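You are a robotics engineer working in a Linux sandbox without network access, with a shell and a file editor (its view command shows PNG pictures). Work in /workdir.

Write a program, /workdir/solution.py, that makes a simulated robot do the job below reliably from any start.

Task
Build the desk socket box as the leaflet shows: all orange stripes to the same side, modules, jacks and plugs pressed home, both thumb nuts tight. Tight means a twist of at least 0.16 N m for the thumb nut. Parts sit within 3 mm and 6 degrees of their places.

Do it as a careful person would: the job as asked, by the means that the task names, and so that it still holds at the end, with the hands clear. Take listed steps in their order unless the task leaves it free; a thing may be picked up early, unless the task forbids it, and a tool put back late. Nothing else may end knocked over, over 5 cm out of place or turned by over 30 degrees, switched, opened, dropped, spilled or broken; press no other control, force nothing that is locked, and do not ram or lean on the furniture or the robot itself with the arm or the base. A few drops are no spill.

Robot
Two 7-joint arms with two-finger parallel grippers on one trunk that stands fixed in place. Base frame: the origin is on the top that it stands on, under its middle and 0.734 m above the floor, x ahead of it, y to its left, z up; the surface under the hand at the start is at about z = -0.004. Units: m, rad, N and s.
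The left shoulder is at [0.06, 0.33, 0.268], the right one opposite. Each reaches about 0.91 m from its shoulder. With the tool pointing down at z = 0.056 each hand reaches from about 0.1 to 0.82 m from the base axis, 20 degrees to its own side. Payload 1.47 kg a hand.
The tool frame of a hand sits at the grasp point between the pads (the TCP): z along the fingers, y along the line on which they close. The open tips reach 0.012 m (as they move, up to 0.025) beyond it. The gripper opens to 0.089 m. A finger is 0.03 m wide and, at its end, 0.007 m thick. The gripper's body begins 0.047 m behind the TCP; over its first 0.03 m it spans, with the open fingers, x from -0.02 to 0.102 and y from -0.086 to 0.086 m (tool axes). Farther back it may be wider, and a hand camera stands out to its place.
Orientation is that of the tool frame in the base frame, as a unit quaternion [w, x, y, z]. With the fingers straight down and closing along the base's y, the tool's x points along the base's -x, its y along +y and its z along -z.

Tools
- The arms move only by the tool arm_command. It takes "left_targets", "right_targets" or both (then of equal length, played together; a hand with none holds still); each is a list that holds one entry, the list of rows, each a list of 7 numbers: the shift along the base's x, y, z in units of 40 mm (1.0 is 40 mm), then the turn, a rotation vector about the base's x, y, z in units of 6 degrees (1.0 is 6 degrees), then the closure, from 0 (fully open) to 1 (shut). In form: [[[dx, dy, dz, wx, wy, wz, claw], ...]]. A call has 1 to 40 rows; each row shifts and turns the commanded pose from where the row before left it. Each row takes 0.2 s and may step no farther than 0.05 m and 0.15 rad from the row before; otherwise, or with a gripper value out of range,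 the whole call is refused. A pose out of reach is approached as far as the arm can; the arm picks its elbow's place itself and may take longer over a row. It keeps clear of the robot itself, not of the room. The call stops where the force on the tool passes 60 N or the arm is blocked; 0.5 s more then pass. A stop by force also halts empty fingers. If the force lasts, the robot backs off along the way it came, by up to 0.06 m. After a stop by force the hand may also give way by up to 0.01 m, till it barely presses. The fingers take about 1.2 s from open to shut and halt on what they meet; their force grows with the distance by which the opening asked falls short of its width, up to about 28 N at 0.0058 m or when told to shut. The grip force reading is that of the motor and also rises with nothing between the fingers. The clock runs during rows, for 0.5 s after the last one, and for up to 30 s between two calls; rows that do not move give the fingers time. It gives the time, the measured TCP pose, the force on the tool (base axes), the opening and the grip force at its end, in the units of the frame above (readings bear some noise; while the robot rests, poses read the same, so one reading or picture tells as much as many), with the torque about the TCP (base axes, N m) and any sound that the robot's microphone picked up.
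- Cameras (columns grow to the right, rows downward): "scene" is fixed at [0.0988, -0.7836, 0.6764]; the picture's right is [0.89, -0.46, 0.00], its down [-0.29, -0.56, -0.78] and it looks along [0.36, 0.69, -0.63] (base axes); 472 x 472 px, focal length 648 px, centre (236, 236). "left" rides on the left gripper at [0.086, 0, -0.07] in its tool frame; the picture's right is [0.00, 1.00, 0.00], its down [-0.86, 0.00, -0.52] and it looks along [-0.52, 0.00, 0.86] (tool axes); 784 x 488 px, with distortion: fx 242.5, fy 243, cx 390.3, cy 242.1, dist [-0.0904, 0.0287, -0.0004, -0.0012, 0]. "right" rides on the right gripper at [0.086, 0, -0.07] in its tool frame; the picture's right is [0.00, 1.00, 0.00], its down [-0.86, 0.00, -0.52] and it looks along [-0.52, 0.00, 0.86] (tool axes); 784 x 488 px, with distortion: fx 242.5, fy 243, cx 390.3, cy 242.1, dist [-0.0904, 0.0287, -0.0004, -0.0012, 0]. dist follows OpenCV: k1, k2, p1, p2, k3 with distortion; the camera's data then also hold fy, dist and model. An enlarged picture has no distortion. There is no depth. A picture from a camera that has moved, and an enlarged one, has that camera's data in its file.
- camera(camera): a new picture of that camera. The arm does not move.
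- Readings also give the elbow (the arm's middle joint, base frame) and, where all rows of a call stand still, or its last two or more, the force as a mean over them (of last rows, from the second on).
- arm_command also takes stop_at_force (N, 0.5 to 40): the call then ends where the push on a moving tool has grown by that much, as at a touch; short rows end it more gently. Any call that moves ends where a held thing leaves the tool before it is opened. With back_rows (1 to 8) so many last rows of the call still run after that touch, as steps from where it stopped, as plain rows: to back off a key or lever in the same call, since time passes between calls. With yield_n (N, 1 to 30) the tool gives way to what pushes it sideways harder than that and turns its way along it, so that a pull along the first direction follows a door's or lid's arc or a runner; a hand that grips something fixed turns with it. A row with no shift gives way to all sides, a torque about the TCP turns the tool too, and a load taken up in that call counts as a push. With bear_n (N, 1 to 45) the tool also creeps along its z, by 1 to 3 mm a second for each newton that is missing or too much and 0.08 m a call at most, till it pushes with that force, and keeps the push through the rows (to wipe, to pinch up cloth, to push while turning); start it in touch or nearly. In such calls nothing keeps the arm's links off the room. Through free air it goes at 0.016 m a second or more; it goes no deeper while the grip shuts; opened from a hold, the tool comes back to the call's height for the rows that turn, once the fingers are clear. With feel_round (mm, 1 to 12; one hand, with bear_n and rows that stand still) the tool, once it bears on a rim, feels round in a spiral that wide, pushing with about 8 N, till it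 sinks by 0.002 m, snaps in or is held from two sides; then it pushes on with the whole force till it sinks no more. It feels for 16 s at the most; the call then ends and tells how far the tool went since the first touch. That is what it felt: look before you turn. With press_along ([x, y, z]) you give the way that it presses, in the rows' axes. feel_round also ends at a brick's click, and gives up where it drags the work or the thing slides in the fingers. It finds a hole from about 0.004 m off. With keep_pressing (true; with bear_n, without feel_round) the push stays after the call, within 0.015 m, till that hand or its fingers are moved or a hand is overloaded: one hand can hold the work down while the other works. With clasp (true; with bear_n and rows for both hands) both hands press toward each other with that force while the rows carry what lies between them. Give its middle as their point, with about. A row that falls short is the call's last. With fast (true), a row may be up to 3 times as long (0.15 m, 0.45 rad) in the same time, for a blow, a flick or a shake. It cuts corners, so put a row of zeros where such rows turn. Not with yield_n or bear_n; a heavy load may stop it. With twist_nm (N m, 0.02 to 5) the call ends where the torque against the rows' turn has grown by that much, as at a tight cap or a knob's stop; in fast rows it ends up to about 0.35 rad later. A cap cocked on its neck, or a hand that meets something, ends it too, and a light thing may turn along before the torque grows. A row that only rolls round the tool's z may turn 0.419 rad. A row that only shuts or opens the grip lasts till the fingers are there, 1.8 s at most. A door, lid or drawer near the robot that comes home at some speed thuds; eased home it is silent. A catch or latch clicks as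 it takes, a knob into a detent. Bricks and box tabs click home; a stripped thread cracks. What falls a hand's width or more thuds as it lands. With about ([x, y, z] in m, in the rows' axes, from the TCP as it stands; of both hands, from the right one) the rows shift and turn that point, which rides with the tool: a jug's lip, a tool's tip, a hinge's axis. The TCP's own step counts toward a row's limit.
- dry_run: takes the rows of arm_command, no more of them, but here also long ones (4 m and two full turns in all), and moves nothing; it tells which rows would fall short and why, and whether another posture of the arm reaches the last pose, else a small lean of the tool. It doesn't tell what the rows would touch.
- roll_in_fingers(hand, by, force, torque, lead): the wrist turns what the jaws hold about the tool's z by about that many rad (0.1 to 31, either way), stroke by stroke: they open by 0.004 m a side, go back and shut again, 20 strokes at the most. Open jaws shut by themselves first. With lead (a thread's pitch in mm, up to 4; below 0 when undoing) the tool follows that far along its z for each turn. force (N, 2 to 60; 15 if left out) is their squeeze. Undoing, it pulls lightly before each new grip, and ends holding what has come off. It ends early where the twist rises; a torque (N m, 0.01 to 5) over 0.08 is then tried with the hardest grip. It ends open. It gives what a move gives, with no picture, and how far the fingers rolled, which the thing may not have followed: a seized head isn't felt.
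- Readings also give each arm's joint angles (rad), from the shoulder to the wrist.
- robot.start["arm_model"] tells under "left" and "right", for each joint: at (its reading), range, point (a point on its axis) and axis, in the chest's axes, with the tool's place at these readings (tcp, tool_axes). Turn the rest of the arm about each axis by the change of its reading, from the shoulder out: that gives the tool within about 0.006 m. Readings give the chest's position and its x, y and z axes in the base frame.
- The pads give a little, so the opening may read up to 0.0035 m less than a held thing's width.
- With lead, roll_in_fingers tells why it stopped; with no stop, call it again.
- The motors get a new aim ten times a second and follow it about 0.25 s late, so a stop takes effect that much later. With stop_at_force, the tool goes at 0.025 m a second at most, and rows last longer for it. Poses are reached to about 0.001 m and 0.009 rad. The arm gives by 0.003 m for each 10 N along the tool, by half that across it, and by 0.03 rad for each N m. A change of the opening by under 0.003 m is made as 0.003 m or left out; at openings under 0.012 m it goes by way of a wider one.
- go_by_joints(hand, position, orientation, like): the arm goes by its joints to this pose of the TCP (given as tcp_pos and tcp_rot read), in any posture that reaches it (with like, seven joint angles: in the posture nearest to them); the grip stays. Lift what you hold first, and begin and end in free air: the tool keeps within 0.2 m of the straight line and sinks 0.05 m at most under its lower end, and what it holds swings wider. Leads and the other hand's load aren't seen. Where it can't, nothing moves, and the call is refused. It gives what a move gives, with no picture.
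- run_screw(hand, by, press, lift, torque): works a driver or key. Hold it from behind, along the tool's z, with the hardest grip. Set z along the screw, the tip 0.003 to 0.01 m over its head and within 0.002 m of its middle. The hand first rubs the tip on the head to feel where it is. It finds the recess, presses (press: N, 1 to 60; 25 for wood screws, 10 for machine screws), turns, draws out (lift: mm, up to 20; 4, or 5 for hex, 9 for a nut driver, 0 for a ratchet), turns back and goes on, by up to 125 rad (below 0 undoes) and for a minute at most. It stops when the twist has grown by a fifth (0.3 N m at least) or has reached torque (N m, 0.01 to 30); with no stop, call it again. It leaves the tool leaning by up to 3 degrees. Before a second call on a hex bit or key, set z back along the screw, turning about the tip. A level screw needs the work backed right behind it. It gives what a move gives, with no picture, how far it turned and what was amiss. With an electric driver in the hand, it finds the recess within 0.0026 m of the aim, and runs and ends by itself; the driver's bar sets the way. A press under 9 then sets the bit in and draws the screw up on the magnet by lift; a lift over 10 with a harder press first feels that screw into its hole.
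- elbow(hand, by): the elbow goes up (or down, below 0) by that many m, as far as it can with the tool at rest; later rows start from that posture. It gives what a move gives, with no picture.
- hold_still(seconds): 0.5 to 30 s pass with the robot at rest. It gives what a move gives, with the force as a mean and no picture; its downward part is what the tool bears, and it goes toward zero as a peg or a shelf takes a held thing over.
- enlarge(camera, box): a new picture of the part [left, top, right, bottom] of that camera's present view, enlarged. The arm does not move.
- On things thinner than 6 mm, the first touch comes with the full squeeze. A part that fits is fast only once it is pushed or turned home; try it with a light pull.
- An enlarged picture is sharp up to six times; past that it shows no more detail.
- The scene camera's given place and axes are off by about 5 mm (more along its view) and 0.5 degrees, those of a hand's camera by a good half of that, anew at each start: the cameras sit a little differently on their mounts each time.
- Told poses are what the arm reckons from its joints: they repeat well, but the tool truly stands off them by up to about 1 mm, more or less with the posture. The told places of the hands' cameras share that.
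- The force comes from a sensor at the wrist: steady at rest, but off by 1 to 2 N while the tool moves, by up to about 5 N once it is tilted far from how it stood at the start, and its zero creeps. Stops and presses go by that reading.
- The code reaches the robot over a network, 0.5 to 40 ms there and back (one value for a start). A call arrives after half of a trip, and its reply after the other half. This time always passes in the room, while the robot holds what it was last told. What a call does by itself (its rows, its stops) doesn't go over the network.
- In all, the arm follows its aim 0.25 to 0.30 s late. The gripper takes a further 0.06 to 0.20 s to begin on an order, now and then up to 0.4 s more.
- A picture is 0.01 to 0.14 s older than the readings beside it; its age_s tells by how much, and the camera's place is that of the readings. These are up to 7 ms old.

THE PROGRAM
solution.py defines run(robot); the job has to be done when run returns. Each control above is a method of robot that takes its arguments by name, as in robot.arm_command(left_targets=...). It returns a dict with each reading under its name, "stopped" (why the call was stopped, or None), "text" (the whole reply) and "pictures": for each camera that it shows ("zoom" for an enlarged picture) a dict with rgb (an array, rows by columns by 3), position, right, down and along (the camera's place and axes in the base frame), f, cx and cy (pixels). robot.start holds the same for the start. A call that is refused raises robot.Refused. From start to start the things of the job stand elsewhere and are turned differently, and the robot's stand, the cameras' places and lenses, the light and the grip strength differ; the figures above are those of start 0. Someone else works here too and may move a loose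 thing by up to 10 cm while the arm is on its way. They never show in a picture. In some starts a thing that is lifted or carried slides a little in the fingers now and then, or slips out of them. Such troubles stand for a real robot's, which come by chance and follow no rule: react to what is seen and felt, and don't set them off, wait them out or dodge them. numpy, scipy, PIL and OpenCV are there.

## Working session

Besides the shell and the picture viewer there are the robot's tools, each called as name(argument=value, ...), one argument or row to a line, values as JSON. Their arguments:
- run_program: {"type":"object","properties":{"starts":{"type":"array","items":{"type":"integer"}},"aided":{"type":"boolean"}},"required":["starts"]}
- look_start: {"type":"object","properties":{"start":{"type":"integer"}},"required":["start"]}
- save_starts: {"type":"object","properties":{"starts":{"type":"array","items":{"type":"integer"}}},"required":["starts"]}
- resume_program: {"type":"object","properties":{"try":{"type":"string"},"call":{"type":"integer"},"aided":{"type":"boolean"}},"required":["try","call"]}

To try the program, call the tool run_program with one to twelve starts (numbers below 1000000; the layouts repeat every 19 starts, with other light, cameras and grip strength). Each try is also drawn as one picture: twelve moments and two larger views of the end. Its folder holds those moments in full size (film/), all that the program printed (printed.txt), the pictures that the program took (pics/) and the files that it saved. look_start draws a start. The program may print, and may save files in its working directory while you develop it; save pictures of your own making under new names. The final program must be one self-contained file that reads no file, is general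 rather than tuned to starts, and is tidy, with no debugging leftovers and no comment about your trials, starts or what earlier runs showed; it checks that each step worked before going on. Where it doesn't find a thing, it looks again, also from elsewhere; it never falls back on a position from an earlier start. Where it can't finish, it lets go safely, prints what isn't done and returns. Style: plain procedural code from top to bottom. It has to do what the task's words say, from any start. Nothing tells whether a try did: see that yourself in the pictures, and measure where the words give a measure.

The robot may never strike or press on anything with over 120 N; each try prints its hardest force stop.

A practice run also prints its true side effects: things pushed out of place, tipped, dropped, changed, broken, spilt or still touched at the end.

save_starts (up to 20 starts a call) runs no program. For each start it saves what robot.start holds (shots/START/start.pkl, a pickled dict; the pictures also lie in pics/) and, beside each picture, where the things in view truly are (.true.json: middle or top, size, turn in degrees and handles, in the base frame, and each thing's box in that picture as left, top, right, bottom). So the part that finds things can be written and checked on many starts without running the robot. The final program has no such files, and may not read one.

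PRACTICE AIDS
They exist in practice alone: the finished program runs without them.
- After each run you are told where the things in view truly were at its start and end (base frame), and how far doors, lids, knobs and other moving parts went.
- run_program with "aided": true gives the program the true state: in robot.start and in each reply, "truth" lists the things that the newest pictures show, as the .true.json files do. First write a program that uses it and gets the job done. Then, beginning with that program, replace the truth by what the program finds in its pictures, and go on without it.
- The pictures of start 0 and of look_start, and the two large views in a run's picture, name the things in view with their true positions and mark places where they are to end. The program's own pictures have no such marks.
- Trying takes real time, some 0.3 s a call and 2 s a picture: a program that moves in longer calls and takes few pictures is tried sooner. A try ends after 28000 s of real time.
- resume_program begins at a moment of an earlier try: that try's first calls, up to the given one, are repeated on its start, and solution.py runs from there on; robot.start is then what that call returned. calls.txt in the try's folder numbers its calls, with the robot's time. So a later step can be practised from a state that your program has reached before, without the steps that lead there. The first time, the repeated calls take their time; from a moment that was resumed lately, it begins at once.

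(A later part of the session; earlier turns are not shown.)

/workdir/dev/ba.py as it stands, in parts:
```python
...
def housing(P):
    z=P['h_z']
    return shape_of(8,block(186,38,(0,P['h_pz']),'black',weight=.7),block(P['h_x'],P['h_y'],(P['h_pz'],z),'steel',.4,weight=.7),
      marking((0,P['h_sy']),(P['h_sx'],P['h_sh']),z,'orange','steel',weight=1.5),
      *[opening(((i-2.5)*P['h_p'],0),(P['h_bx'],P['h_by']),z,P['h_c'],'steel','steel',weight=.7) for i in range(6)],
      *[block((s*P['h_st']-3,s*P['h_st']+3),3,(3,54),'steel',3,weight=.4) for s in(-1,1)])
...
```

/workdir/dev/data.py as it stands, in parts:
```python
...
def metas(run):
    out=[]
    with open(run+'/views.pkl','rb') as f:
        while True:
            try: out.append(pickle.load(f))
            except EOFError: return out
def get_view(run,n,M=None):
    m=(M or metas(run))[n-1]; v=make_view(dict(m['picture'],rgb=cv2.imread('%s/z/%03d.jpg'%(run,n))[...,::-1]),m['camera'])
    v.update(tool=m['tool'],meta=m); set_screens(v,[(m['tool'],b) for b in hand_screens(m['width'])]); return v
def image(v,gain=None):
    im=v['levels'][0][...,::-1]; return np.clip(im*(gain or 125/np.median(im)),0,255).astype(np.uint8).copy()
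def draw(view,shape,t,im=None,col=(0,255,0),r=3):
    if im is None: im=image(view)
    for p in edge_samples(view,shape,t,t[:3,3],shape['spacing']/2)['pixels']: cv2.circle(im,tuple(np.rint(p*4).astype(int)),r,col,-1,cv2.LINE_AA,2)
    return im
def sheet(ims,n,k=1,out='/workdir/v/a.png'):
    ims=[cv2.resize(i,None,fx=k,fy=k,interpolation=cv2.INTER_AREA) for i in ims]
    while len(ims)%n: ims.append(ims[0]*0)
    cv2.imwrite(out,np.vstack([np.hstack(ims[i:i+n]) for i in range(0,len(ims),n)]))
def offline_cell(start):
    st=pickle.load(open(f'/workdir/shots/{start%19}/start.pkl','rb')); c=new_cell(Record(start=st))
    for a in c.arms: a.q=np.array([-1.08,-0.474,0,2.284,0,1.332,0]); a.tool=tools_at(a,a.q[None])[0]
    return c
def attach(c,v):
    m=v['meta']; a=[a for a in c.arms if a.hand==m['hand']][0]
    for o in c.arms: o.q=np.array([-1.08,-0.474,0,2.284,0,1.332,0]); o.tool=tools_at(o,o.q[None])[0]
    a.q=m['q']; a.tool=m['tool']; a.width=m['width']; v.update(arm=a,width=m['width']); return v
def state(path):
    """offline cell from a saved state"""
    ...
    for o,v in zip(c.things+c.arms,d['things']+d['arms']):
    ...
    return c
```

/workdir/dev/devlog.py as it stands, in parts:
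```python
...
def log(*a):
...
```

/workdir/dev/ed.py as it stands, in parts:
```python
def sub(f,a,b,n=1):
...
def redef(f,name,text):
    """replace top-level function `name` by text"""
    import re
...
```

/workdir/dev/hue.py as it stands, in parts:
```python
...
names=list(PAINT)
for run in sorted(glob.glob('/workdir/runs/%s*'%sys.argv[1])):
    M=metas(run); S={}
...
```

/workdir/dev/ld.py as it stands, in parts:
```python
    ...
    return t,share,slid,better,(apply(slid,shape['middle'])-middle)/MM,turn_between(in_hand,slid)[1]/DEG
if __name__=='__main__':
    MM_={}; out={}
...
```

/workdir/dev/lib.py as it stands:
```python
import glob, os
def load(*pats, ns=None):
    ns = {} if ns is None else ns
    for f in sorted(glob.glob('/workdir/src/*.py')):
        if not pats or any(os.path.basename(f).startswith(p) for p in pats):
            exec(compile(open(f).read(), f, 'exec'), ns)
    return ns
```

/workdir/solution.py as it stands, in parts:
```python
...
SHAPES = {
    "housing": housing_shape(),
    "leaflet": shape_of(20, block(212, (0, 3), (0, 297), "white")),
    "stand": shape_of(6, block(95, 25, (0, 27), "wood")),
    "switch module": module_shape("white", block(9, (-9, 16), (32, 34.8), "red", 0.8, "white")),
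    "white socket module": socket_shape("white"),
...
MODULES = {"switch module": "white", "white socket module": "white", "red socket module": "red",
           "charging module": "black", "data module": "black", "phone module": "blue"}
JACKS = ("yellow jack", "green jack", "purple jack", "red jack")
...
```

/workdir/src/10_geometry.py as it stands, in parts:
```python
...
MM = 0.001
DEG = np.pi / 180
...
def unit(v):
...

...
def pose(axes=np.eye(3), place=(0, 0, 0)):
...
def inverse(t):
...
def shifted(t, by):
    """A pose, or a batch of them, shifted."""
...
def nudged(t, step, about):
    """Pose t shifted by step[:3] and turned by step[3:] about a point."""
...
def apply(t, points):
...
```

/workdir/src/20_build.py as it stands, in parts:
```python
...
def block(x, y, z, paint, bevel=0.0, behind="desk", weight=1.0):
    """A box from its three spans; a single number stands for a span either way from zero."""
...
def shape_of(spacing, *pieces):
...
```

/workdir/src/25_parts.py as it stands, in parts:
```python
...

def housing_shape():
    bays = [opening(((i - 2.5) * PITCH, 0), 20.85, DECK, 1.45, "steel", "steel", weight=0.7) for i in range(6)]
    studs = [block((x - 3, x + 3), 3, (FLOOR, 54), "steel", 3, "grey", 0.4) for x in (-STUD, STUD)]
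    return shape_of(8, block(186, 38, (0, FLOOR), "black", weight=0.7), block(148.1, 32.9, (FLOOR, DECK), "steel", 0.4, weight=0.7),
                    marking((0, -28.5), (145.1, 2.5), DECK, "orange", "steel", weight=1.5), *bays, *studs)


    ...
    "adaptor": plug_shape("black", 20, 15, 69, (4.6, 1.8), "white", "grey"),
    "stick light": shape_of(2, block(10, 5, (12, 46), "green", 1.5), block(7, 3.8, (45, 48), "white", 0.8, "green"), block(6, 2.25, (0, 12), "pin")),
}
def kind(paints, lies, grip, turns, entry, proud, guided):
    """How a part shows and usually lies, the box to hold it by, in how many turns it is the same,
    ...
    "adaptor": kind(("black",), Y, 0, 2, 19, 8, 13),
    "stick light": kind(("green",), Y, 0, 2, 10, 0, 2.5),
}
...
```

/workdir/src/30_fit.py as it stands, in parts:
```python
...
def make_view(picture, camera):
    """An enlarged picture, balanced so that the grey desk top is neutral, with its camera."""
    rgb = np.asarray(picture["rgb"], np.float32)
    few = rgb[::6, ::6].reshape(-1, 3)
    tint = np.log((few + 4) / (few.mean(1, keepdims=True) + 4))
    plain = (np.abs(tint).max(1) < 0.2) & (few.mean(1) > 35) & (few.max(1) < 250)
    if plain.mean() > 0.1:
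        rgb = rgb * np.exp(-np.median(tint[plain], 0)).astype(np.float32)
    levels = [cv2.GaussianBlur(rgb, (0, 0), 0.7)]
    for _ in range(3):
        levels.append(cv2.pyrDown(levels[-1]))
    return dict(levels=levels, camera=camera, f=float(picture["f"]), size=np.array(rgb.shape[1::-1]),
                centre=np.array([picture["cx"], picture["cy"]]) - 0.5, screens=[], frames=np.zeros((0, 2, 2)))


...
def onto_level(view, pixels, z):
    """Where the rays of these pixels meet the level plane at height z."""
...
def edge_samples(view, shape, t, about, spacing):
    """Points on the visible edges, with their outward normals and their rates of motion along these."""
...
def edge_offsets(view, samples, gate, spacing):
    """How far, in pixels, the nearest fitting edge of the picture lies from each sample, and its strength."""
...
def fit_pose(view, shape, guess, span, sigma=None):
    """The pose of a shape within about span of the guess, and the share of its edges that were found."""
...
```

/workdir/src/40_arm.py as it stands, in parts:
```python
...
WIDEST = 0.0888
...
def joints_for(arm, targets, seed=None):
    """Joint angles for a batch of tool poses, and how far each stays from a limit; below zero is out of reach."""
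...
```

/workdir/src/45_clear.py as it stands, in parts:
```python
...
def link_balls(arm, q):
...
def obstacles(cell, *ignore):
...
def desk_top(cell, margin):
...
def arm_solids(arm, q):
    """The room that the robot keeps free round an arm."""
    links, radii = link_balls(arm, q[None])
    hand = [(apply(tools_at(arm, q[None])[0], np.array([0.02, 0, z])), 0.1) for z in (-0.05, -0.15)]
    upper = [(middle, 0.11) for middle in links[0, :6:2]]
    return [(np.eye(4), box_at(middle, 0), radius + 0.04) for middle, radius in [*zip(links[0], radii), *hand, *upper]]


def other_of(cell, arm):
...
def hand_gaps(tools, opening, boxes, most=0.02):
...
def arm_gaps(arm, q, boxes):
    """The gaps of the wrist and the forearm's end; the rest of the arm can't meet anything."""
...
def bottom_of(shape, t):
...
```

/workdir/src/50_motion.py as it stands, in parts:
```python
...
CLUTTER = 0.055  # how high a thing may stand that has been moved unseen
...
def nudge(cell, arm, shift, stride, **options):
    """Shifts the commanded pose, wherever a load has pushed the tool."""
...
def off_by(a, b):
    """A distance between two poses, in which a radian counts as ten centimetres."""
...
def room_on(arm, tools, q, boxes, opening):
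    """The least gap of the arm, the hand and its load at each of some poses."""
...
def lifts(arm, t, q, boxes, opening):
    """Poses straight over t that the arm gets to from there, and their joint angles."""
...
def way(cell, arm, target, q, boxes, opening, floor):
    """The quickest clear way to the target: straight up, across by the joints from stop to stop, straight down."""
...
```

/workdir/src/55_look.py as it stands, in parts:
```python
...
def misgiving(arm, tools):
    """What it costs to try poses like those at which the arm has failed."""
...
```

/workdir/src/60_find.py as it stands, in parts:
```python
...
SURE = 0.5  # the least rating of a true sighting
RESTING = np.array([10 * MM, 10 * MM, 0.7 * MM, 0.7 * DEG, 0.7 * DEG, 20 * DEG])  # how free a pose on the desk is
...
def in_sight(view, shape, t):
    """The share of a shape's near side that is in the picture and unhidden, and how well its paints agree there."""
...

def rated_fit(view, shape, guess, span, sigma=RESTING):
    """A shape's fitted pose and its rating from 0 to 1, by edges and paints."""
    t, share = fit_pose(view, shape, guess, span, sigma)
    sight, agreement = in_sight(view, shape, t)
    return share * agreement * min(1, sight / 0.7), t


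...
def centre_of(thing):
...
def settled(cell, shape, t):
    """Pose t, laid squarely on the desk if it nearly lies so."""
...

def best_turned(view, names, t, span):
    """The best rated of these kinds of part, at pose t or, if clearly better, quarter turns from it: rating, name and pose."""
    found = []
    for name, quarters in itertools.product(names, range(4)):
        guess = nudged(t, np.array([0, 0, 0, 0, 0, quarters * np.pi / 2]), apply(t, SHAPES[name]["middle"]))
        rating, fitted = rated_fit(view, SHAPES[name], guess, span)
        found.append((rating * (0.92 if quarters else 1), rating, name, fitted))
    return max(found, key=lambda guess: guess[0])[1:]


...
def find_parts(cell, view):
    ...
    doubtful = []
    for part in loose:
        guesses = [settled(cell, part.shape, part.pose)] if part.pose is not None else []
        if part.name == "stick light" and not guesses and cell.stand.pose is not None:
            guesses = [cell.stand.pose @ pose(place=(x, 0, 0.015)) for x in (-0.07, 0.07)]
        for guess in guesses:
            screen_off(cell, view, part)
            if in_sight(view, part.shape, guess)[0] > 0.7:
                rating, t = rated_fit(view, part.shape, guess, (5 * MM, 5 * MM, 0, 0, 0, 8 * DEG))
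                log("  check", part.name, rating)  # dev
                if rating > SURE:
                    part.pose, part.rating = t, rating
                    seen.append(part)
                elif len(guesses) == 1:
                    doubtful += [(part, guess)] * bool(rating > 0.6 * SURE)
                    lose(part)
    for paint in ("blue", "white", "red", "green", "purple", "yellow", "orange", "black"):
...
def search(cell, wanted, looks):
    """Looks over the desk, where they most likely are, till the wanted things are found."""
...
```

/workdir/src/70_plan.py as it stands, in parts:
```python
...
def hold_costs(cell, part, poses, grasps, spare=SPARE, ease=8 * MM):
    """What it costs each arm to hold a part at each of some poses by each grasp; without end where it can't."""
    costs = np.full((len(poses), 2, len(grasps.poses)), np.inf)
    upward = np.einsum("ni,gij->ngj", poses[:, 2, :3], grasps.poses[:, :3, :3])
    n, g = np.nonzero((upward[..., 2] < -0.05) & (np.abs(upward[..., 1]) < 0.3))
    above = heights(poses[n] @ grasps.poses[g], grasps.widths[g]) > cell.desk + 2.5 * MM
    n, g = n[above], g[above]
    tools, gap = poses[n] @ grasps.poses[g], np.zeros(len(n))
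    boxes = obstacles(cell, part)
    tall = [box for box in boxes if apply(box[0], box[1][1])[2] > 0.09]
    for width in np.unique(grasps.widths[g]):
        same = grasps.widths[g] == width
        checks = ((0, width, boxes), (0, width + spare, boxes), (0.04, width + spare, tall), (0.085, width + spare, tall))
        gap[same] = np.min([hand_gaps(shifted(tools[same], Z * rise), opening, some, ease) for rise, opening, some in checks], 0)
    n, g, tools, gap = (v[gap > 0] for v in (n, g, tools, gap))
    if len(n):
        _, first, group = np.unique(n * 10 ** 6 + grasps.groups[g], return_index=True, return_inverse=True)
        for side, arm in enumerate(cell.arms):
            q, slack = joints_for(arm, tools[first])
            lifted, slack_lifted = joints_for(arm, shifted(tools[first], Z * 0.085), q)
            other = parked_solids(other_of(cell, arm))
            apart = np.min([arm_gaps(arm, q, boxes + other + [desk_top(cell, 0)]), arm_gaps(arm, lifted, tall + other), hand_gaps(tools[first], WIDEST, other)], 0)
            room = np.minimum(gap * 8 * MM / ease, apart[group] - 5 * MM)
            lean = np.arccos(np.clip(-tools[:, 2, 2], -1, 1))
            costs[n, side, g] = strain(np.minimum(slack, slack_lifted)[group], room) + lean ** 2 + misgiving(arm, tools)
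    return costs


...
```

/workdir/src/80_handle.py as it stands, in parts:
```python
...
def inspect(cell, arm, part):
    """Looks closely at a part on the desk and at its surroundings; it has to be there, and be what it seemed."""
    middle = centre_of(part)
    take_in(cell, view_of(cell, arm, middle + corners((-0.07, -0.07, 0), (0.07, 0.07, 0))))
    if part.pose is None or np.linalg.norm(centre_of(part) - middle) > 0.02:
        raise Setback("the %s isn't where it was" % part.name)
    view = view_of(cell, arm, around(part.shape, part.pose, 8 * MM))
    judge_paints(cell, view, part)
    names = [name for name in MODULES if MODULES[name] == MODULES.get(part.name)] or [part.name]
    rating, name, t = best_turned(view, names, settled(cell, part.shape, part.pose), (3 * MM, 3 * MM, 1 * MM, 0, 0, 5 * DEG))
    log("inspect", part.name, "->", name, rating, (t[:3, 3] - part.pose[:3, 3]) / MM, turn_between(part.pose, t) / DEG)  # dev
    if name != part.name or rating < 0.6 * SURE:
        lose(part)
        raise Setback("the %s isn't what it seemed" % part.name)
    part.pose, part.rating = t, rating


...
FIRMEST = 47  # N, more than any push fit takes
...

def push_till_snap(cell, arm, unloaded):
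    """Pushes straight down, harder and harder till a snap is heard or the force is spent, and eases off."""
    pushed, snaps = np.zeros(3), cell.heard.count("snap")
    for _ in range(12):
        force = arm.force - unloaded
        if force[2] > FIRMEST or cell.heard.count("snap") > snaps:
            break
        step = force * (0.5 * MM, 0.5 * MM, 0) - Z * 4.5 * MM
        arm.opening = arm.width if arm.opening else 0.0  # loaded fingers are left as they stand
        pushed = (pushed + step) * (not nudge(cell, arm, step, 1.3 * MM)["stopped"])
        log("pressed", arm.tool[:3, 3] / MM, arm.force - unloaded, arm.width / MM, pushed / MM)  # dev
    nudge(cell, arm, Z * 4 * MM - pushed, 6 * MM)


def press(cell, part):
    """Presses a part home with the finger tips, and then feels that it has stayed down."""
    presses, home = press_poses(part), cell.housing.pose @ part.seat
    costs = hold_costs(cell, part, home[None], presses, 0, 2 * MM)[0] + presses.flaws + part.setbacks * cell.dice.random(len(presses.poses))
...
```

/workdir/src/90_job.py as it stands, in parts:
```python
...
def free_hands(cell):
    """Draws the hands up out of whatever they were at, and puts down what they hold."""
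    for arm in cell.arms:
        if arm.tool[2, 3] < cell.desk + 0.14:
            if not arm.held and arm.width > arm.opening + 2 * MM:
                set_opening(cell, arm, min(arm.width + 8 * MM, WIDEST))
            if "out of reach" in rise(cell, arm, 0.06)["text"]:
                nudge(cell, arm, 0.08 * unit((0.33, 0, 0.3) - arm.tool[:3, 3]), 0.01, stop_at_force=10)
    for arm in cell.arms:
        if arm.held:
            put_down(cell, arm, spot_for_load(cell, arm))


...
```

View /workdir/v/a.png

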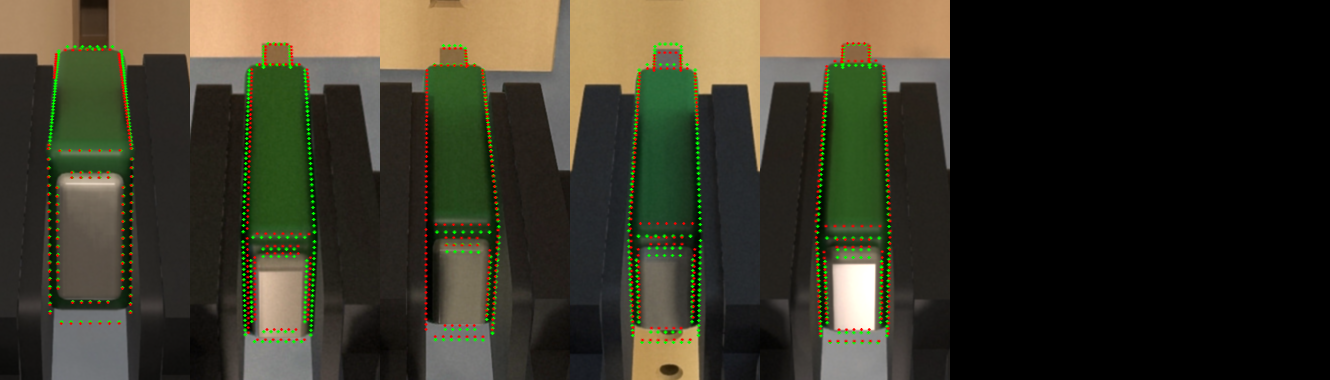

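```bash
cd /workdir; cat > dev/hm.py <<'E'
exec(open('/workdir/dev/data.py').read())
for run in sorted(glob.glob('runs/%s*'%sys.argv[1])):
    M=metas(run); last=None; out=[]
    for i,m in enumerate(M):
        t=m['things'][0][1]
        if t is not None and last is not None and m['t']>90:
            d=np.linalg.norm(apply(t,np.array([X,-X])*.16)-apply(last,np.array([X,-X])*.16),axis=1).max()
            if d>3*MM: out.append('%.0fs p%d %.0fmm'%(M[i-1]['t'],i,d/MM))
        last=t
    print(run[-2:],'; '.join(out),'| end',last[:2,3],np.degrees(np.arctan2(last[1,0],last[0,0])).round(1))
E
python3 dev/hm.py 030; awk '$2>1118 && $2<1143' runs/030_start26/calls.txt | cut -c1-110; dev/T 030_start26 1127 1143 200 all
```

```text
26 89s p17 88mm; 117s p18 3mm; 946s p126 3mm; 1143s p142 13mm | end [ 0.256 -0.029] -83.7
30  | end [ 0.306 -0.181] 93.9
32 930s p117 3mm | end [0.317 0.008] -86.3
33 218s p41 153mm; 245s p42 9mm | end [ 0.27  -0.114] -78.1
35  | end [ 0.311 -0.079] -76.4
38 126s p22 106mm; 150s p23 7mm; 806s p100 3mm | end [ 0.291 -0.126] 163.4
661 1118.1 s arm_command
662 1118.1 s enlarge
663 1118.3 s enlarge
664 1120.4 s arm_command
665 1122.8 s arm_command
666 1126.5 s arm_command
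667 1127.9 s arm_command
668 1128.8 s arm_command
669 1130.2 s arm_command
670 1131.4 s arm_command
671 1132.4 s hold_still
672 1135.6 s go_by_joints
673 1138.6 s go_by_joints
674 1140.7 s go_by_joints
675 1142.8 s arm_command
676 1142.8 s enlarge
1127.9 nut pull 6.0 [0.53 -2.47 2.96]
1132.4 STATE placed thumb nut call 671
1132.4 strokes left 0.00 [-145. -205.]
1135.6 travel right 2 level 0.3 planned [-1.082 -0.475 0. 2.285 0. 1.331 2.584] off 0.0066
1140.7 travel left 3 level 0.1217 planned [1.168 0.461 0. 1.738 0. 0.942 0.303] off 0.023
1142.8 seat seen 0.45 [-7.05 6.47 0.65] 0.82 {p142}
1142.8 nut seen 0.21 [-0.00 -0.11 5.75] 13.45
1142.8 SETBACK the nut isn't on its stud
```

```bash
cd /workdir; cat > /tmp/e.py <<'E'
exec(open('/workdir/dev/ed.py').read())
sub('25','''    "stick light": shape_of(2, block(10, 5, (12, 46), "green", 1.5), block(7, 3.8, (45, 48), "white", 0.8, "green"), block(6, 2.25, (0, 12), "pin")),''','''    "stick light": light_shape(),''')
sub('25','def housing_shape():','''def light_shape():
    """The stick light, whose rounded sides make it look slimmer than it is."""
    body = dict(block(10, 5, (12, 46), "green"), edges=block(10.1, 4.5, (11.6, 46), "green", 0.7)["edges"])
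    return shape_of(2, body, block(7.3, 3.5, (45, 48), "pin", 0.8, "green"), block(6, 2.25, (0, 12), "pin"))


def housing_shape():''')
sub('25','kind(("green",), Y, 0, 2, 10, 0, 2.5)','kind(("green",), Y, 0, 2, 10, -4, 7)')
redef('80','push_till_snap','''
def push_till_snap(cell, arm, unloaded):
    """Pushes down, harder and harder till a snap is heard or the force is spent, and eases off.
    The arm gives outward under the load, so it is steered back all the while."""
    start, pushed, snaps = arm.tool[:3, 3], np.zeros(3), cell.heard.count("snap")
    inward = unit((arm.shoulder - start) * (1, 1, 0))
    for _ in range(12):
        force = arm.force - unloaded
        if force[2] > FIRMEST or cell.heard.count("snap") > snaps:
            break
        step = (start - arm.tool[:3, 3] + force * 0.5 * MM) * (1, 1, 0) + (0.2 * inward - Z) * 4.5 * MM
        if arm.opening:  # loaded fingers are left as they stand
            arm.opening = arm.width
        pushed = (pushed + step) * (not nudge(cell, arm, step, 1.3 * MM)["stopped"])
        log("pressed", (arm.tool[:3, 3] - start) / MM, arm.force - unloaded, arm.width / MM, pushed / MM, pushed @ inward / MM)  # dev
    nudge(cell, arm, Z * 4 * MM * (not arm.held) + Z * (arm.tool[2, 3] - start[2]) - pushed, 6 * MM)
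''')
E
python3 /tmp/e.py; dev/T 030_start35 665 700 230 all | cut -c1-330; dev/T 030_start26 585 593 330 all;  dev/T 030_start26 717 724 330 all;
```

```text
667.8 >> stopped in row 16 TOUCH
667.8 put down red jack 0.46 [1.2 0.1 0.3]
671.0 plan red jack 1.20 direct 1.20 here 0.37 there 0.65
672.6 >> right hand out of reach, approached as far as the arm can: row 2 (row 2: the arm would meet the other arm; short by 0.02 m and 0.0 rad)
672.6 SETBACK the right arm didn't arrive: None
673.6 STATE setback red jack call 436
674.4 >> right hand out of reach, approached as far as the arm can: row 1 (row 1: the arm would meet the other arm; short by 0.00 m and 0.0 rad)
675.2 >> right hand out of reach, approached as far as the arm can: row 1 (row 1: the arm would meet the other arm; short by 0.00 m and 0.0 rad)
675.2 ===== red jack
675.2 plan red jack 1.20 direct 1.20 here 0.37 there 0.65
676.5 >> right hand out of reach, approached as far as the arm can: row 1 (row 1: the arm would meet the other arm; short by 0.04 m and 0.0 rad)
676.5 SETBACK the right arm didn't arrive: None
677.5 STATE setback red jack call 440
678.3 >> right hand out of reach, approached as far as the arm can: row 1 (row 1: the arm would meet the other arm; short by 0.00 m and 0.0 rad)
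679.1 >> right hand out of reach, approached as far as the arm can: row 1 (row 1: the arm would meet the other arm; short by 0.00 m and 0.0 rad)
679.1 ===== red jack
679.1 plan red jack 1.20 direct 1.20 here 0.37 there 0.65
680.5 >> right hand out of reach, approached as far as the arm can: row 1 (row 1: the arm would meet the other arm; short by 0.04 m and 0.0 rad)
680.5 SETBACK the right arm didn't arrive: None
681.5 STATE setback red jack call 444
682.3 >> right hand out of reach, approached as far as the arm can: row 1 (row 1: the arm would meet the other arm; short by 0.00 m and 0.0 rad)
683.1 >> right hand out of reach, approached as far as the arm can: row 1 (row 1: the arm would meet the other arm; short by 0.00 m and 0.0 rad)
683.1 ===== red jack
683.1 plan red jack 1.20 direct 1.20 here 0.37 there 0.65
684.5 >> right hand out of reach, approached as far as the arm can: row 1 (row 1: the arm would meet the other arm; short by 0.04 m and 0.0 rad)
684.5 SETBACK the right arm didn't arrive: None
685.5 STATE setback red jack call 448
686.3 >> right hand out of reach, approached as far as the arm can: row 1 (row 1: the arm would meet the other arm; short by 0.00 m and 0.0 rad)
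687.0 >> right hand out of reach, approached as far as the arm can: row 1 (row 1: the arm would meet the other arm; short by 0.00 m and 0.0 rad)
687.0 ===== red jack
687.0 plan red jack 1.20 direct 1.20 here 0.37 there 0.65
688.5 >> right hand out of reach, approached as far as the arm can: row 1 (row 1: the arm would meet the other arm; short by 0.04 m and 0.0 rad)
688.5 SETBACK the right arm didn't arrive: None
689.5 STATE setback red jack call 452
690.3 >> right hand out of reach, approached as far as the arm can: row 1 (row 1: the arm would meet the other arm; short by 0.00 m and 0.0 rad)
691.0 >> right hand out of reach, approached as far as the arm can: row 1 (row 1: the arm would meet the other arm; short by 0.00 m and 0.0 rad)
691.0 ===== red jack
691.0 plan red jack 1.20 direct 1.20 here 0.37 there 0.65
692.4 >> right hand out of reach, approached as far as the arm can: row 1 (row 1: the arm would meet the other arm; short by 0.04 m and 0.0 rad)
692.4 SETBACK the right arm didn't arrive: None
693.4 STATE setback red jack call 456
694.2 >> right hand out of reach, approached as far as the arm can: row 1 (row 1: the arm would meet the other arm; short by 0.00 m and 0.0 rad)
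695.0 >> right hand out of reach, approached as far as the arm can: row 1 (row 1: the arm would meet the other arm; short by 0.00 m and 0.0 rad)
695.0 ===== red jack
695.0 plan red jack 1.20 direct 1.20 here 0.37 there 0.65
585.6 gripped purple jack 18.7 of 19.0 off [0.01 -0.02 0.58] [0.30 -0.21 -0.23] [0.3 -0.2 -0.6] 27.9
587.0 load purple jack 0.68 [0.06 -0.01 -0.05] [0.01 -0.07 -0.00] or 0.74 [-0.45 -0.03 0.62] -1.16 {p77}
591.4 travel right 2 level 0.342 planned [1.244 0.528 0. 1.422 -1.437 0.861 1.785] off 0.0092
592.4 >> right hand out of reach, approached as far as the arm can: row 2 (row 2: the arm would meet the other arm; short by 0.03 m and 0.0 rad)
592.4 SETBACK the right arm didn't arrive: None
719.3 travel left 2 level 0.3 planned [-1.08 -0.474 0. 2.284 0. 1.331 2.584] off 0.009
723.2 refused right from [0.386 -0.281 0.199] [0.148 -0.449 0.002 2.555 0.002 1.037 0.031] to [0.39 0.2 0.1] [1.257 0.647 0. 1.679 -1.076 1.02 2.13] Refused: it found no way there; nothing moved 009 m and 0.017 rad; no clear posture reaches the last pose from here; it does with the tool turned by [0.175, -0.035, 0.192] rad about
723.2 SETBACK the right arm didn't arrive: None
```

```bash
cd /workdir; cat >> dev/data.py <<'E'
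def state_at(run,t):
    fs=sorted(glob.glob('/workdir/runs/%s/state/*.pkl'%run)); ts=[pickle.load(open(f,'rb'))['t'] for f in fs]
    return state(fs[int(np.argmin(np.abs(np.array(ts)-t)))])
E
cat > /tmp/t.py <<'E'
exec(open('/workdir/dev/data.py').read())
for run,t in (('030_start35',673),('030_start26',593)):
    c=state_at(run,t); L,R=c.arms; n=offline_cell(0)
    for a,b in zip(c.arms,n.arms): vars(a).update({k:vars(b)[k] for k in 'at axis point twist balls model_tool'.split()})
    mL=link_balls(L,L.q[None])[0][0]; mR=link_balls(R,R.q[None])[0][0]
    print(R.q,L.q); print('R elbow,wrist,flange',mR[[5,11,17]].ravel(),'tool',R.tool[:3,3],'cam',(R.tool@R.camera)[:3,3]); print('L',mL[[0,5,11,17]].ravel(),L.tool[:3,3])
    B=arm_solids(L,L.q); print(hand_gaps(R.tool[None],R.width,B,.3),arm_gaps(R,R.q[None],B))
E
python3 /tmp/t.py; dev/T 030_start35 695.1 706 200 all
```

```text
[ 1.25   0.759  0.002  1.562 -1.382  1.044  2.197] [-1.082 -0.475 -0.002  2.286  0.005  1.33  -1.089]
R elbow,wrist,flange [ 0.135 -0.103  0.445  0.23   0.186  0.268  0.297  0.245  0.183] tool [0.43  0.242 0.114] cam [0.407 0.241 0.226]
L [0.06  0.33  0.268 0.019 0.253 0.553 0.183 0.563 0.546 0.219 0.63  0.449] [0.221 0.63  0.299]
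[0.049] [0.013]
[ 1.257  0.583 -0.019  1.473 -1.522  0.843  1.922] [-1.073 -0.483 -0.005  2.293 -0.002  1.325  2.587]
R elbow,wrist,flange [ 0.124 -0.135  0.484  0.235  0.185  0.393  0.291  0.279  0.335] tool [0.425 0.324 0.286] cam [0.385 0.31  0.396]
L [0.06  0.33  0.268 0.017 0.251 0.552 0.183 0.561 0.546 0.219 0.628 0.45 ] [0.22  0.629 0.3  ]
[0.037] [0.013]
700.7 travel right 3 level 0.3 planned [-1.081 -0.474 0. 2.284 0. 1.332 2.584] off 0.005
703.7 travel left 2 level 0.1321 planned [0.216 -0.064 0. 2.41 0.002 0.798 0.188] off 0.038
704.7 check red jack 0.89 {p87}
704.7 blob white [120. 372.] charger 0.00
704.7 blob white [200. 160.] white socket module 0.00
704.7 blob black [780. 172.] None 0.0
704.7 blob black [532. 36.] data module 0.00
704.7 inspect red jack -> red jack 0.88 [0.08 0.05 0.15] [0.04 -0.23 0.08] {p88}
```

```bash
cd /workdir; cat > /tmp/e.py <<'E'
exec(open('/workdir/dev/ed.py').read())
sub('45','upper = [(middle, 0.11) for','upper = [(middle, 0.13) for')
sub('70','hand_gaps(tools[first], WIDEST, other)], 0)','hand_gaps(tools[first], WIDEST, other, 0.05)], 0)')
sub('70','+ lean ** 2 + misgiving(arm, tools)','+ lean ** 2 + (1 - apart[group] / 0.05) + misgiving(arm, tools)')
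sub('90','unit((0.33, 0, 0.3) - arm.tool[:3, 3])','unit((0.45, 0.2 * arm.side, 0.3) - arm.tool[:3, 3])')
E
python3 /tmp/e.py; cat > dev/way.py <<'E'
exec(open('/workdir/dev/data.py').read())
for run in sorted(glob.glob('runs/%s*'%sys.argv[1])):
  for l in open(run+'/log.txt'):
    if 'SETBACK found no clear way' in l:
        c=state_at(run[5:],float(l[:6])+1); a=c.arms['right' in l]; T=a.failed[-1]; q,sl=joints_for(a,T[None]); o=other_of(c,a)
        B=obstacles(c)+arm_solids(o,o.q)+[desk_top(c,0)]; fl=desk_top(c,CLUTTER)
        u,d=lifts(a,a.tool,a.q,B,a.width),lifts(a,T,q[0],B,a.width)
        try: r=len(way(c,a,T,q[0],B,a.width,fl)[0])
        except Setback: r='FAIL'
        print(run[-2:],l[:6],a.hand,a.held and a.held.name,'from',a.tool[:3,3],a.q.round(2),'to',T[:3,3],q[0].round(2),'ups',len(u[0]),'downs',len(d[0]),room_on(a,*u,[fl],a.width).max().round(3),room_on(a,*d,[fl],a.width).max().round(3) if len(d[0]) else None,r)
E
python3 dev/way.py 030
```

```text
26  327.7 right None from [ 0.221 -0.63   0.3  ] [-1.07 -0.47 -0.    2.28 -0.    1.33  2.59] to [0.239 0.249 0.066] [ 1.24  0.56  0.    1.79  0.21  0.66 -0.92] ups 21 downs 1 0.02 -0.007 FAIL
26  450.6 left None from [ 0.273 -0.095  0.16 ] [ 0.98  0.1   0.12  2.13 -0.01  0.91 -1.93] to [ 0.159 -0.165  0.069] [ 1.31  0.34  0.    2.11  0.31  0.7  -1.29] ups 23 downs 1 0.02 -0.005 FAIL
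30  586.7 left None from [ 0.295 -0.072  0.166] [ 0.98  0.06  0.06  2.16 -0.    0.92 -0.46] to [ 0.189 -0.274  0.073] [ 1.21  0.54  0.    1.99  1.78  0.68 -2.39] ups 23 downs 1 0.02 -0.005 FAIL
32  463.2 right None from [ 0.22 -0.63  0.3 ] [-1.09 -0.47  0.    2.28  0.    1.33 -0.56] to [0.217 0.245 0.074] [ 1.22  0.69  0.    1.51  0.27  1.09 -2.44] ups 21 downs 1 0.02 -0.006 FAIL
32  953.7 left None from [0.22 0.63 0.3 ] [-1.07 -0.48 -0.    2.28 -0.    1.33  2.59] to [ 0.193 -0.19   0.071] [ 1.3   0.41  0.    2.    0.12  0.7  -1.22] ups 21 downs 1 0.02 0.001 FAIL
32  954.8 left None from [0.22 0.63 0.3 ] [-1.07 -0.48 -0.    2.28 -0.    1.33  2.59] to [ 0.193 -0.19   0.071] [ 1.3   0.41  0.    2.    0.12  0.7  -1.22] ups 21 downs 1 0.02 0.001 FAIL
38  373.8 right None from [ 0.271 -0.123  0.154] [ 0.79 -0.52 -0.01  2.74 -0.01  0.92 -2.07] to [0.189 0.295 0.074] [1.21 0.74 0.   1.48 0.62 1.   1.21] ups 23 downs 1 0.02 -0.006 FAIL
```

```bash
cd /workdir; cat > /tmp/e.py <<'E'
exec(open('/workdir/dev/ed.py').read())
sub('70','''            apart = np.min([arm_gaps(arm, q, boxes + other + [desk_top(cell, 0)]), arm_gaps(arm, lifted, tall + other), hand_gaps(tools[first], WIDEST, other, 0.05)], 0)''',
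'''            apart = np.min([arm_gaps(arm, q, boxes + other + [desk_top(cell, 0)]), arm_gaps(arm, lifted, tall + other),
                            *[hand_gaps(shifted(tools[first], Z * rise), WIDEST, other, 0.05) for rise in (0, 0.1)]], 0)''')
E
python3 /tmp/e.py; dev/T 030_start30 1265 1305 170 all | grep -v -e travel -e STATE -e 'blob.* 0\.[0-3]' -e None; dev/T 030_start32 1565 1600; dev/T 030_start32 1648 1670;  dev/T 030_start33 1530 1539; dev/T 030_start33 1640 1673;
```

```text
1271.0 check adaptor 0.22 {p148}
1271.0 SETBACK the adaptor isn't where it was
1274.8 ===== adaptor
1274.8 search ['adaptor'] [0.41 -0.255 0.012]
1277.4 check stick light 0.70 {p149}
1277.4 blob black [404. 288.] adaptor 0.55
1277.4 plan adaptor 7.53 direct 14.04 here 0.16 there 0.09
1290.1 check adaptor 0.43 {p150}
1290.1 blob black [388. 272.] adaptor 0.58
1290.1 inspect adaptor -> adaptor 0.55 [-0.46 0.93 -1.22] [-0.44 -0.06 0.38] {p151}
1290.1 SETBACK the adaptor needs another grasp
1294.5 ===== adaptor
1294.5 plan adaptor 6.12 direct 6.12 here 0.21 there 0.09
1303.1 check adaptor 0.22 {p152}
1303.1 SETBACK the adaptor isn't where it was
1577.5 inspect adaptor -> adaptor 0.34 [23.28 -56.14 0.06] [0.14 -0.27 -88.12] {p169,170}
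1577.5 SETBACK the adaptor needs another grasp
1582.1 ===== adaptor
1582.1 plan adaptor 7.56 direct inf here 0.22 there 0.09
1587.1 inspect adaptor -> adaptor 0.51 [-18.05 53.89 0.54] [0.74 -0.16 89.94] {p171,172}
1587.1 SETBACK the adaptor needs another grasp
1591.9 ===== adaptor
1591.9 plan adaptor 7.82 direct inf here 0.42 there 0.09
1597.1 inspect adaptor -> adaptor 0.65 [-36.02 -78.04 -2.16] [0.41 -1.39 -179.57] {p173,174}
1597.1 SETBACK the adaptor needs another grasp
1649.2 ===== adaptor
1649.2 plan adaptor 5.35 direct 5.35 here 0.54 there 0.09
1659.2 inspect adaptor -> adaptor 0.59 [37.71 79.68 1.16] [-1.03 0.09 179.57] {p180,181}
1659.2 SETBACK the adaptor needs another grasp
1662.9 ===== adaptor
1662.9 plan adaptor 7.81 direct inf here 0.42 there 0.09
1667.3 inspect adaptor -> adaptor 0.47 [0.84 0.18 0.38] [0.77 0.08 0.44] {p182,183}
1538.7 inspect charger -> charger 0.61 [73.71 -29.19 -0.85] [0.61 -0.00 -179.96] {p174,175}
1538.7 SETBACK the charger needs another grasp
1644.1 load adaptor 0.75 [-0.00 -0.04 -0.03] [-0.06 0.04 0.02] or 0.71 [0.01 0.31 -0.08] 0.30 {p189}
1648.4 >> stopped in row 15 TOUCH {p190}
1648.4 put down adaptor 0.63 [0.2 -0.1 0.5]
1650.7 plan adaptor 4.78 direct 4.78 here 0.27 there 0.09
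1660.6 inspect adaptor -> adaptor 0.20 [0.70 0.66 -0.41] [0.04 -0.52 -1.66] {p191,192}
1660.6 SETBACK the adaptor isn't what it seemed
1665.0 ===== adaptor
1665.0 search ['adaptor'] [0.321 0.195 0.009]
1667.1 plan adaptor 4.76 direct 4.76 here 0.27 there 0.09 {p193}
1672.1 SETBACK the adaptor isn't where it was {p194}
```

```bash
cd /workdir; cat > dev/O <<'E'
#!/usr/bin/env python3
"""O name cols scale run n.. run n..: pictures with the pose of the named things (as held after that picture) drawn in"""
exec(open('/workdir/dev/data.py').read())
ims=[]
for a in sys.argv[4:]:
    if not a.isdigit(): run=sorted(glob.glob('/workdir/runs/%s*'%a),key=len)[0]; M=metas(run); continue
    n=int(a); v=get_view(run,n,M); im=image(v)
    for m,col in ((M[n-1],(0,0,255)),(M[min(n,len(M)-1)],(0,255,0))):
        for name,t in m['things']+([(m['held'],M[n-1]['tool']@m['in_hand'])] if m['held'] and M[n-1]['held'] else []):
            if sys.argv[1] in name and t is not None: draw(v,SHAPES[name],t,im,col,int(2.6/float(sys.argv[3])))
    cv2.putText(im,a,(5,45),0,1.5,(255,0,255),4); ims.append(im)
sheet(ims,int(sys.argv[2]),float(sys.argv[3]))
E
chmod +x dev/O; dev/O adaptor 4 0.4 030_start30 148 150 152 030_start32 169 171 173 180 182 030_start33 191 192 194
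```

```text
(no output)
```

View /workdir/v/a.png

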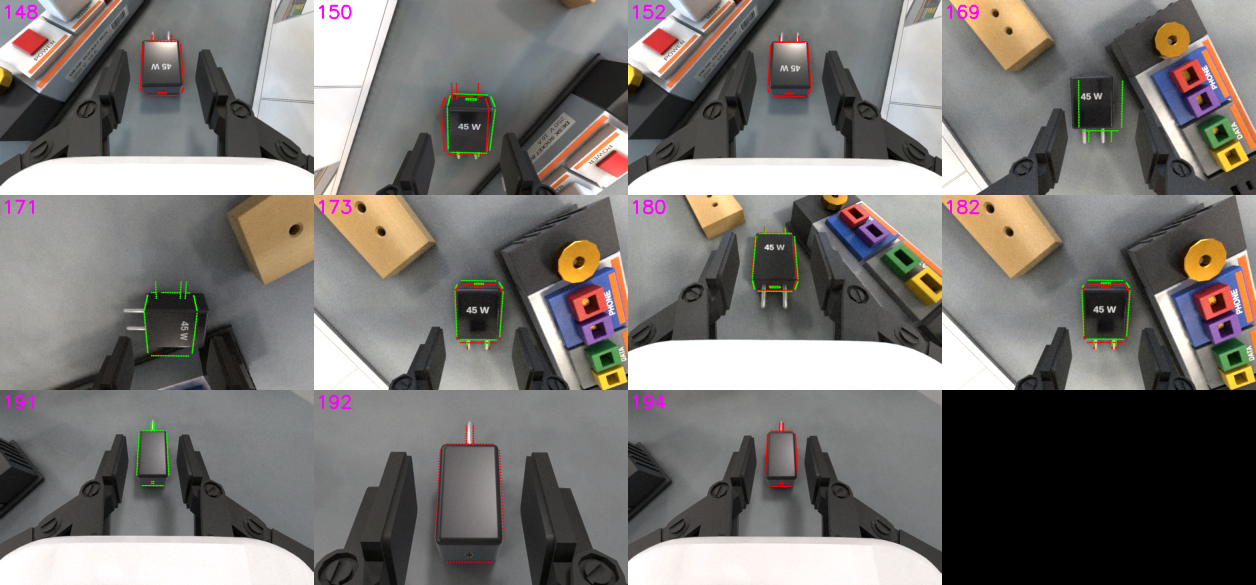

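```bash
cd /workdir; cat > /tmp/e.py <<'E'
exec(open('/workdir/dev/ed.py').read())
redef('60','rated_fit','''
def rated_fit(view, shape, guess, span, trust=0.0):
    """A shape's fitted pose and its rating from 0 to 1, by its edges and, the less it is trusted to be there, its paints."""
    t, share = fit_pose(view, shape, guess, span, np.maximum(RESTING, span))
    sight, agreement = in_sight(view, shape, t)
    return share * (trust + (1 - trust) * agreement) * min(1, sight / 0.7), t
''')
redef('60','best_turned','''
def spun(shape, t, quarters):
    """Pose t, turned by quarter turns about the shape's most upright axis."""
    axis = t[:3, np.argmax(np.abs(t[2, :3]))]
    return nudged(t, np.r_[0, 0, 0, axis * quarters * np.pi / 2], apply(t, shape["boxes"][0].mean(0)))


def best_turned(view, names, t, span, trust=0.0):
    """The best rated of these kinds of part, at pose t or quarter turns from it: rating, name and pose."""
    best = 0.0, names[0], t
    for _ in range(2):
        start = best[2]
        for name, quarters in itertools.product(names, range(4)):
            rating, fitted = rated_fit(view, SHAPES[name], spun(SHAPES[name], start, quarters), span, trust)
            if rating > best[0] * 1.03:
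                best = rating, name, fitted
        if off_by(best[2], start) < 0.05:
            break
    return best
''')
sub('60','rating, t = rated_fit(view, part.shape, guess, (5 * MM, 5 * MM, 0, 0, 0, 8 * DEG))','rating, t = rated_fit(view, part.shape, guess, (5 * MM, 5 * MM, 0, 0, 0, 8 * DEG), 0.4 * (len(guesses) == 1))')
sub('80','''    names = [name for name in MODULES if MODULES[name] == MODULES.get(part.name)] or [part.name]
    rating, name, t = best_turned(view, names, settled(cell, part.shape, part.pose), (3 * MM, 3 * MM, 1 * MM, 0, 0, 5 * DEG))
''','''    names = [part.name] + [name for family in (MODULES, JACKS) if part.name in family for name in family if name != part.name]
    flat, t = rated_fit(view, part.shape, settled(cell, part.shape, part.pose), (3 * MM, 3 * MM, 1 * MM, 0, 0, 5 * DEG), 0.5)
    tilted, leaning = rated_fit(view, part.shape, t, (3 * MM, 3 * MM, 3 * MM, 8 * DEG, 8 * DEG, 5 * DEG), 0.5)
    rating, name, t = best_turned(view, names, leaning if tilted > flat + 0.2 else t, (2 * MM, 2 * MM, 0, 0, 0, 3 * DEG), 0.5)
''')
sub('80','rating < 0.6 * SURE','rating < 0.8 * SURE')
sub('80','log("inspect", part.name, "->", name, rating,','log("inspect", part.name, "->", name, rating, flat, tilted,')
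E
python3 /tmp/e.py; cat > dev/ins.py <<'E'
exec(open('/workdir/dev/data.py').read())
import re
LOG=[]
def log(*a): LOG.append(a)
def replay(run,n,name,M):
    """inspect() again on pictures n-1 and n"""
    global view_of
    m=M[n-2]; c=offline_cell(0); c.desk=m['desk']; c.housing.rating=c.stand.rating=1
    for t,(_,p) in zip(c.things,m['things']):
        t.pose=p; t.rating=1 if t.kind is None else .7*(p is not None)
        t.seated=t.kind is not None and p is not None and np.abs(apply(inverse(c.housing.pose),p[:3,3])[:2]/(.17,.012)).max()<1
    V=[attach(c,get_view(run,k,M)) for k in (n,n-1)]; mid=onto_level(V[0],V[0]['size'][None]/2,c.desk+0.012)[0]; v=V[0]
    part=min([p for p in c.parts if p.pose is not None and p.name==name],key=lambda p:np.linalg.norm(centre_of(p)-mid))
    view_of=lambda *a: V.pop(); LOG.clear()
    try: inspect(c,v['arm'],part); err=''
    except Setback as e: err=str(e)
    return err,[l for l in LOG if l[0]=='inspect'],v,part
if __name__=='__main__':
    out={}; ims=[]
    for run in sorted(glob.glob('runs/%s*'%sys.argv[1])):
        M=metas(run)
        for l in open(run+'/log.txt'):
            if ' picture ' in l: n=int(l.split()[2])
            g=re.search(r' inspect (.*) ->',l)
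            if g and re.search(sys.argv[2],g[1]):
                err,L,v,part=replay(run,n,g[1],M)
                odd=err or L[0][4]<.55 or L[0][6]>L[0][5]+.2 or np.linalg.norm(L[0][8])>20
                out.setdefault(g[1].split()[-1],[]).append('[%s:%d %s %s]'%(run[-2:],n,err[-12:],L and '%.2f %.2f %.2f %.0f'%(*L[0][4:7],np.linalg.norm(L[0][8]))) if odd else '%.0f'%(100*L[0][4]))
                if odd: im=image(v) if part.pose is None else draw(v,part.shape,part.pose,r=9); cv2.putText(im,str(n),(5,45),0,1.5,(255,0,255),4); ims.append(im)
    for k,o in out.items(): print(k,' '.join(o))
    if ims: sheet(ims[:15],5,.32)
E
python3 dev/ins.py 030 'module|jack|cap|nut' & sleep 100; python3 dev/ins.py 028_start21 'adaptor|charger|light';  wait; python3 dev/ins.py 030 'adaptor|charger|light'
```

```text
charger 76 [21:166  0.88 0.71 0.69 180] [21:171  0.71 0.56 0.56 180] 74 86
adaptor 62 [21:177  0.93 0.80 0.80 180] 58 [21:197  0.82 0.72 0.72 180] 70 74 83 74 72 75 75
light 63
module 91 93 91 87 91 100 92 94 95 86 93 88 95 92 86 98 80 85 91 97 87 92 96 78 91 95 77 85 95 91 88 97 82 92 98 93 91 96 98
jack 100 94 85 99 91 83 99 86 61 90 90 89 76 100 91 59 90 72 83 [30:85  0.54 0.54 0.59 2] 95 76 89 100 91 85 91 80 81 94 91 95 93 100 91 88 86 88 98 83 81 90 82 86 86 85 90 83 83 82 94 92 89 100 92 94 98 89 78 96 83 100 90
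cap 95 77 87 85 [30:100 at it seemed 0.02 0.02 0.03 1] 87 100 84 [33:31  1.00 0.77 0.77 180] 98 93 79 86 83 96 98 92 86
nut 96 100 94 98 92 98 99 98 96 92 97 99 98 99 99
charger 73 93 89 80 [33:175  0.82 0.61 0.61 180] 80 77 86 86 [38:181  0.48 0.49 0.68 2] 76
adaptor [30:151  0.50 0.50 0.49 1] 55 [32:170  0.88 0.33 0.75 178] [32:172  0.45 0.37 0.36 180] 70 [32:181 where it was []] [32:183  0.70 0.54 0.69 180] 64 [33:187  0.84 0.58 0.87 180] [33:192  0.51 0.35 0.47 1] 78 65 83 64 78
light 79 78 [33:219 where it was []] [33:228 at it seemed 0.25 0.21 0.30 3] [33:237 where it was []] [33:246 at it seemed 0.21 0.20 0.24 4] 70 83
```

View /workdir/v/a.png

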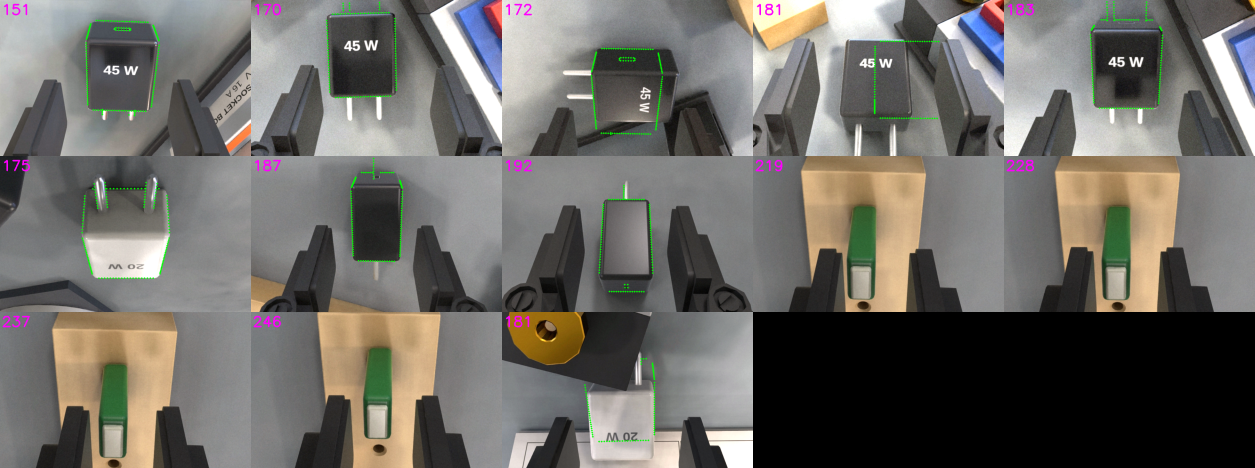

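```bash
cd /workdir; cat > /tmp/t.py <<'E'
__name__='x'
exec(open('/workdir/dev/ins.py').read())
ims=[]
for s,n in ((32,170),(32,183),(33,187)):
    run='runs/030_start%d'%s; M=metas(run); err,L,v,part=replay(run,n,'adaptor',M); S=part.shape
    g=v['levels'][0].mean(2); print('noise',np.median(np.abs(g[:,2:]-g[:,:-2])))
    for t in (part.pose,rated_fit(v,S,spun(S,part.pose,2),(2*MM,2*MM,0,0,0,3*DEG))[1]):
        sm=edge_samples(v,S,t,t[:3,3],S['spacing']); o,st=edge_offsets(v,sm,.35*MM,S['spacing'])
        grp=np.digitize(sm['edge'],[12,len(S['edges']['a'])-4])
        print(n,[(int((grp==k).sum()),st[grp==k].mean().round(2)) for k in range(3) if (grp==k).any()],np.array(in_sight(v,S,t)),np.degrees(np.arcsin(t[2,:3])).round(1),bottom_of(S,t)/MM-M[n-1]['desk']/MM)
    ims.append(draw(v,S,t,r=5)[:,200:600])
sheet(ims,3)
E
python3 /tmp/t.py | sed 's/np.float32//g'
```

```text
noise 1.4797211
170 [(52, np.float64(0.74)), (6, np.float64(0.12))] [0.949 0.995] [-0.3 89.4  0.6] -3.6928963143789706
170 [(52, np.float64(0.74)), (16, np.float64(0.54))] [1.    0.815] [ 0.1 89.5 -0.5] -3.5689240485505125
noise 1.4403334
183 [(59, np.float64(0.64)), (12, np.float64(0.17))] [0.974 0.974] [ 0.  89.9  0.1] -3.4601048315952654
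183 [(59, np.float64(0.62)), (6, np.float64(0.63)), (6, np.float64(0.63))] [1.   0.81] [ 0.2 89.7 -0.2] -3.5156924639537084
noise 0.9448242
187 [(59, np.float64(0.7)), (5, np.float64(0.2))] [0.982 0.975] [88.3 -0.8 -1.5] -4.8321600599455214
187 [(63, np.float64(0.67)), (4, np.float64(0.44)), (3, np.float64(0.19))] [1.    0.969] [88.   0.9  1.7] -5.032482172407355
```

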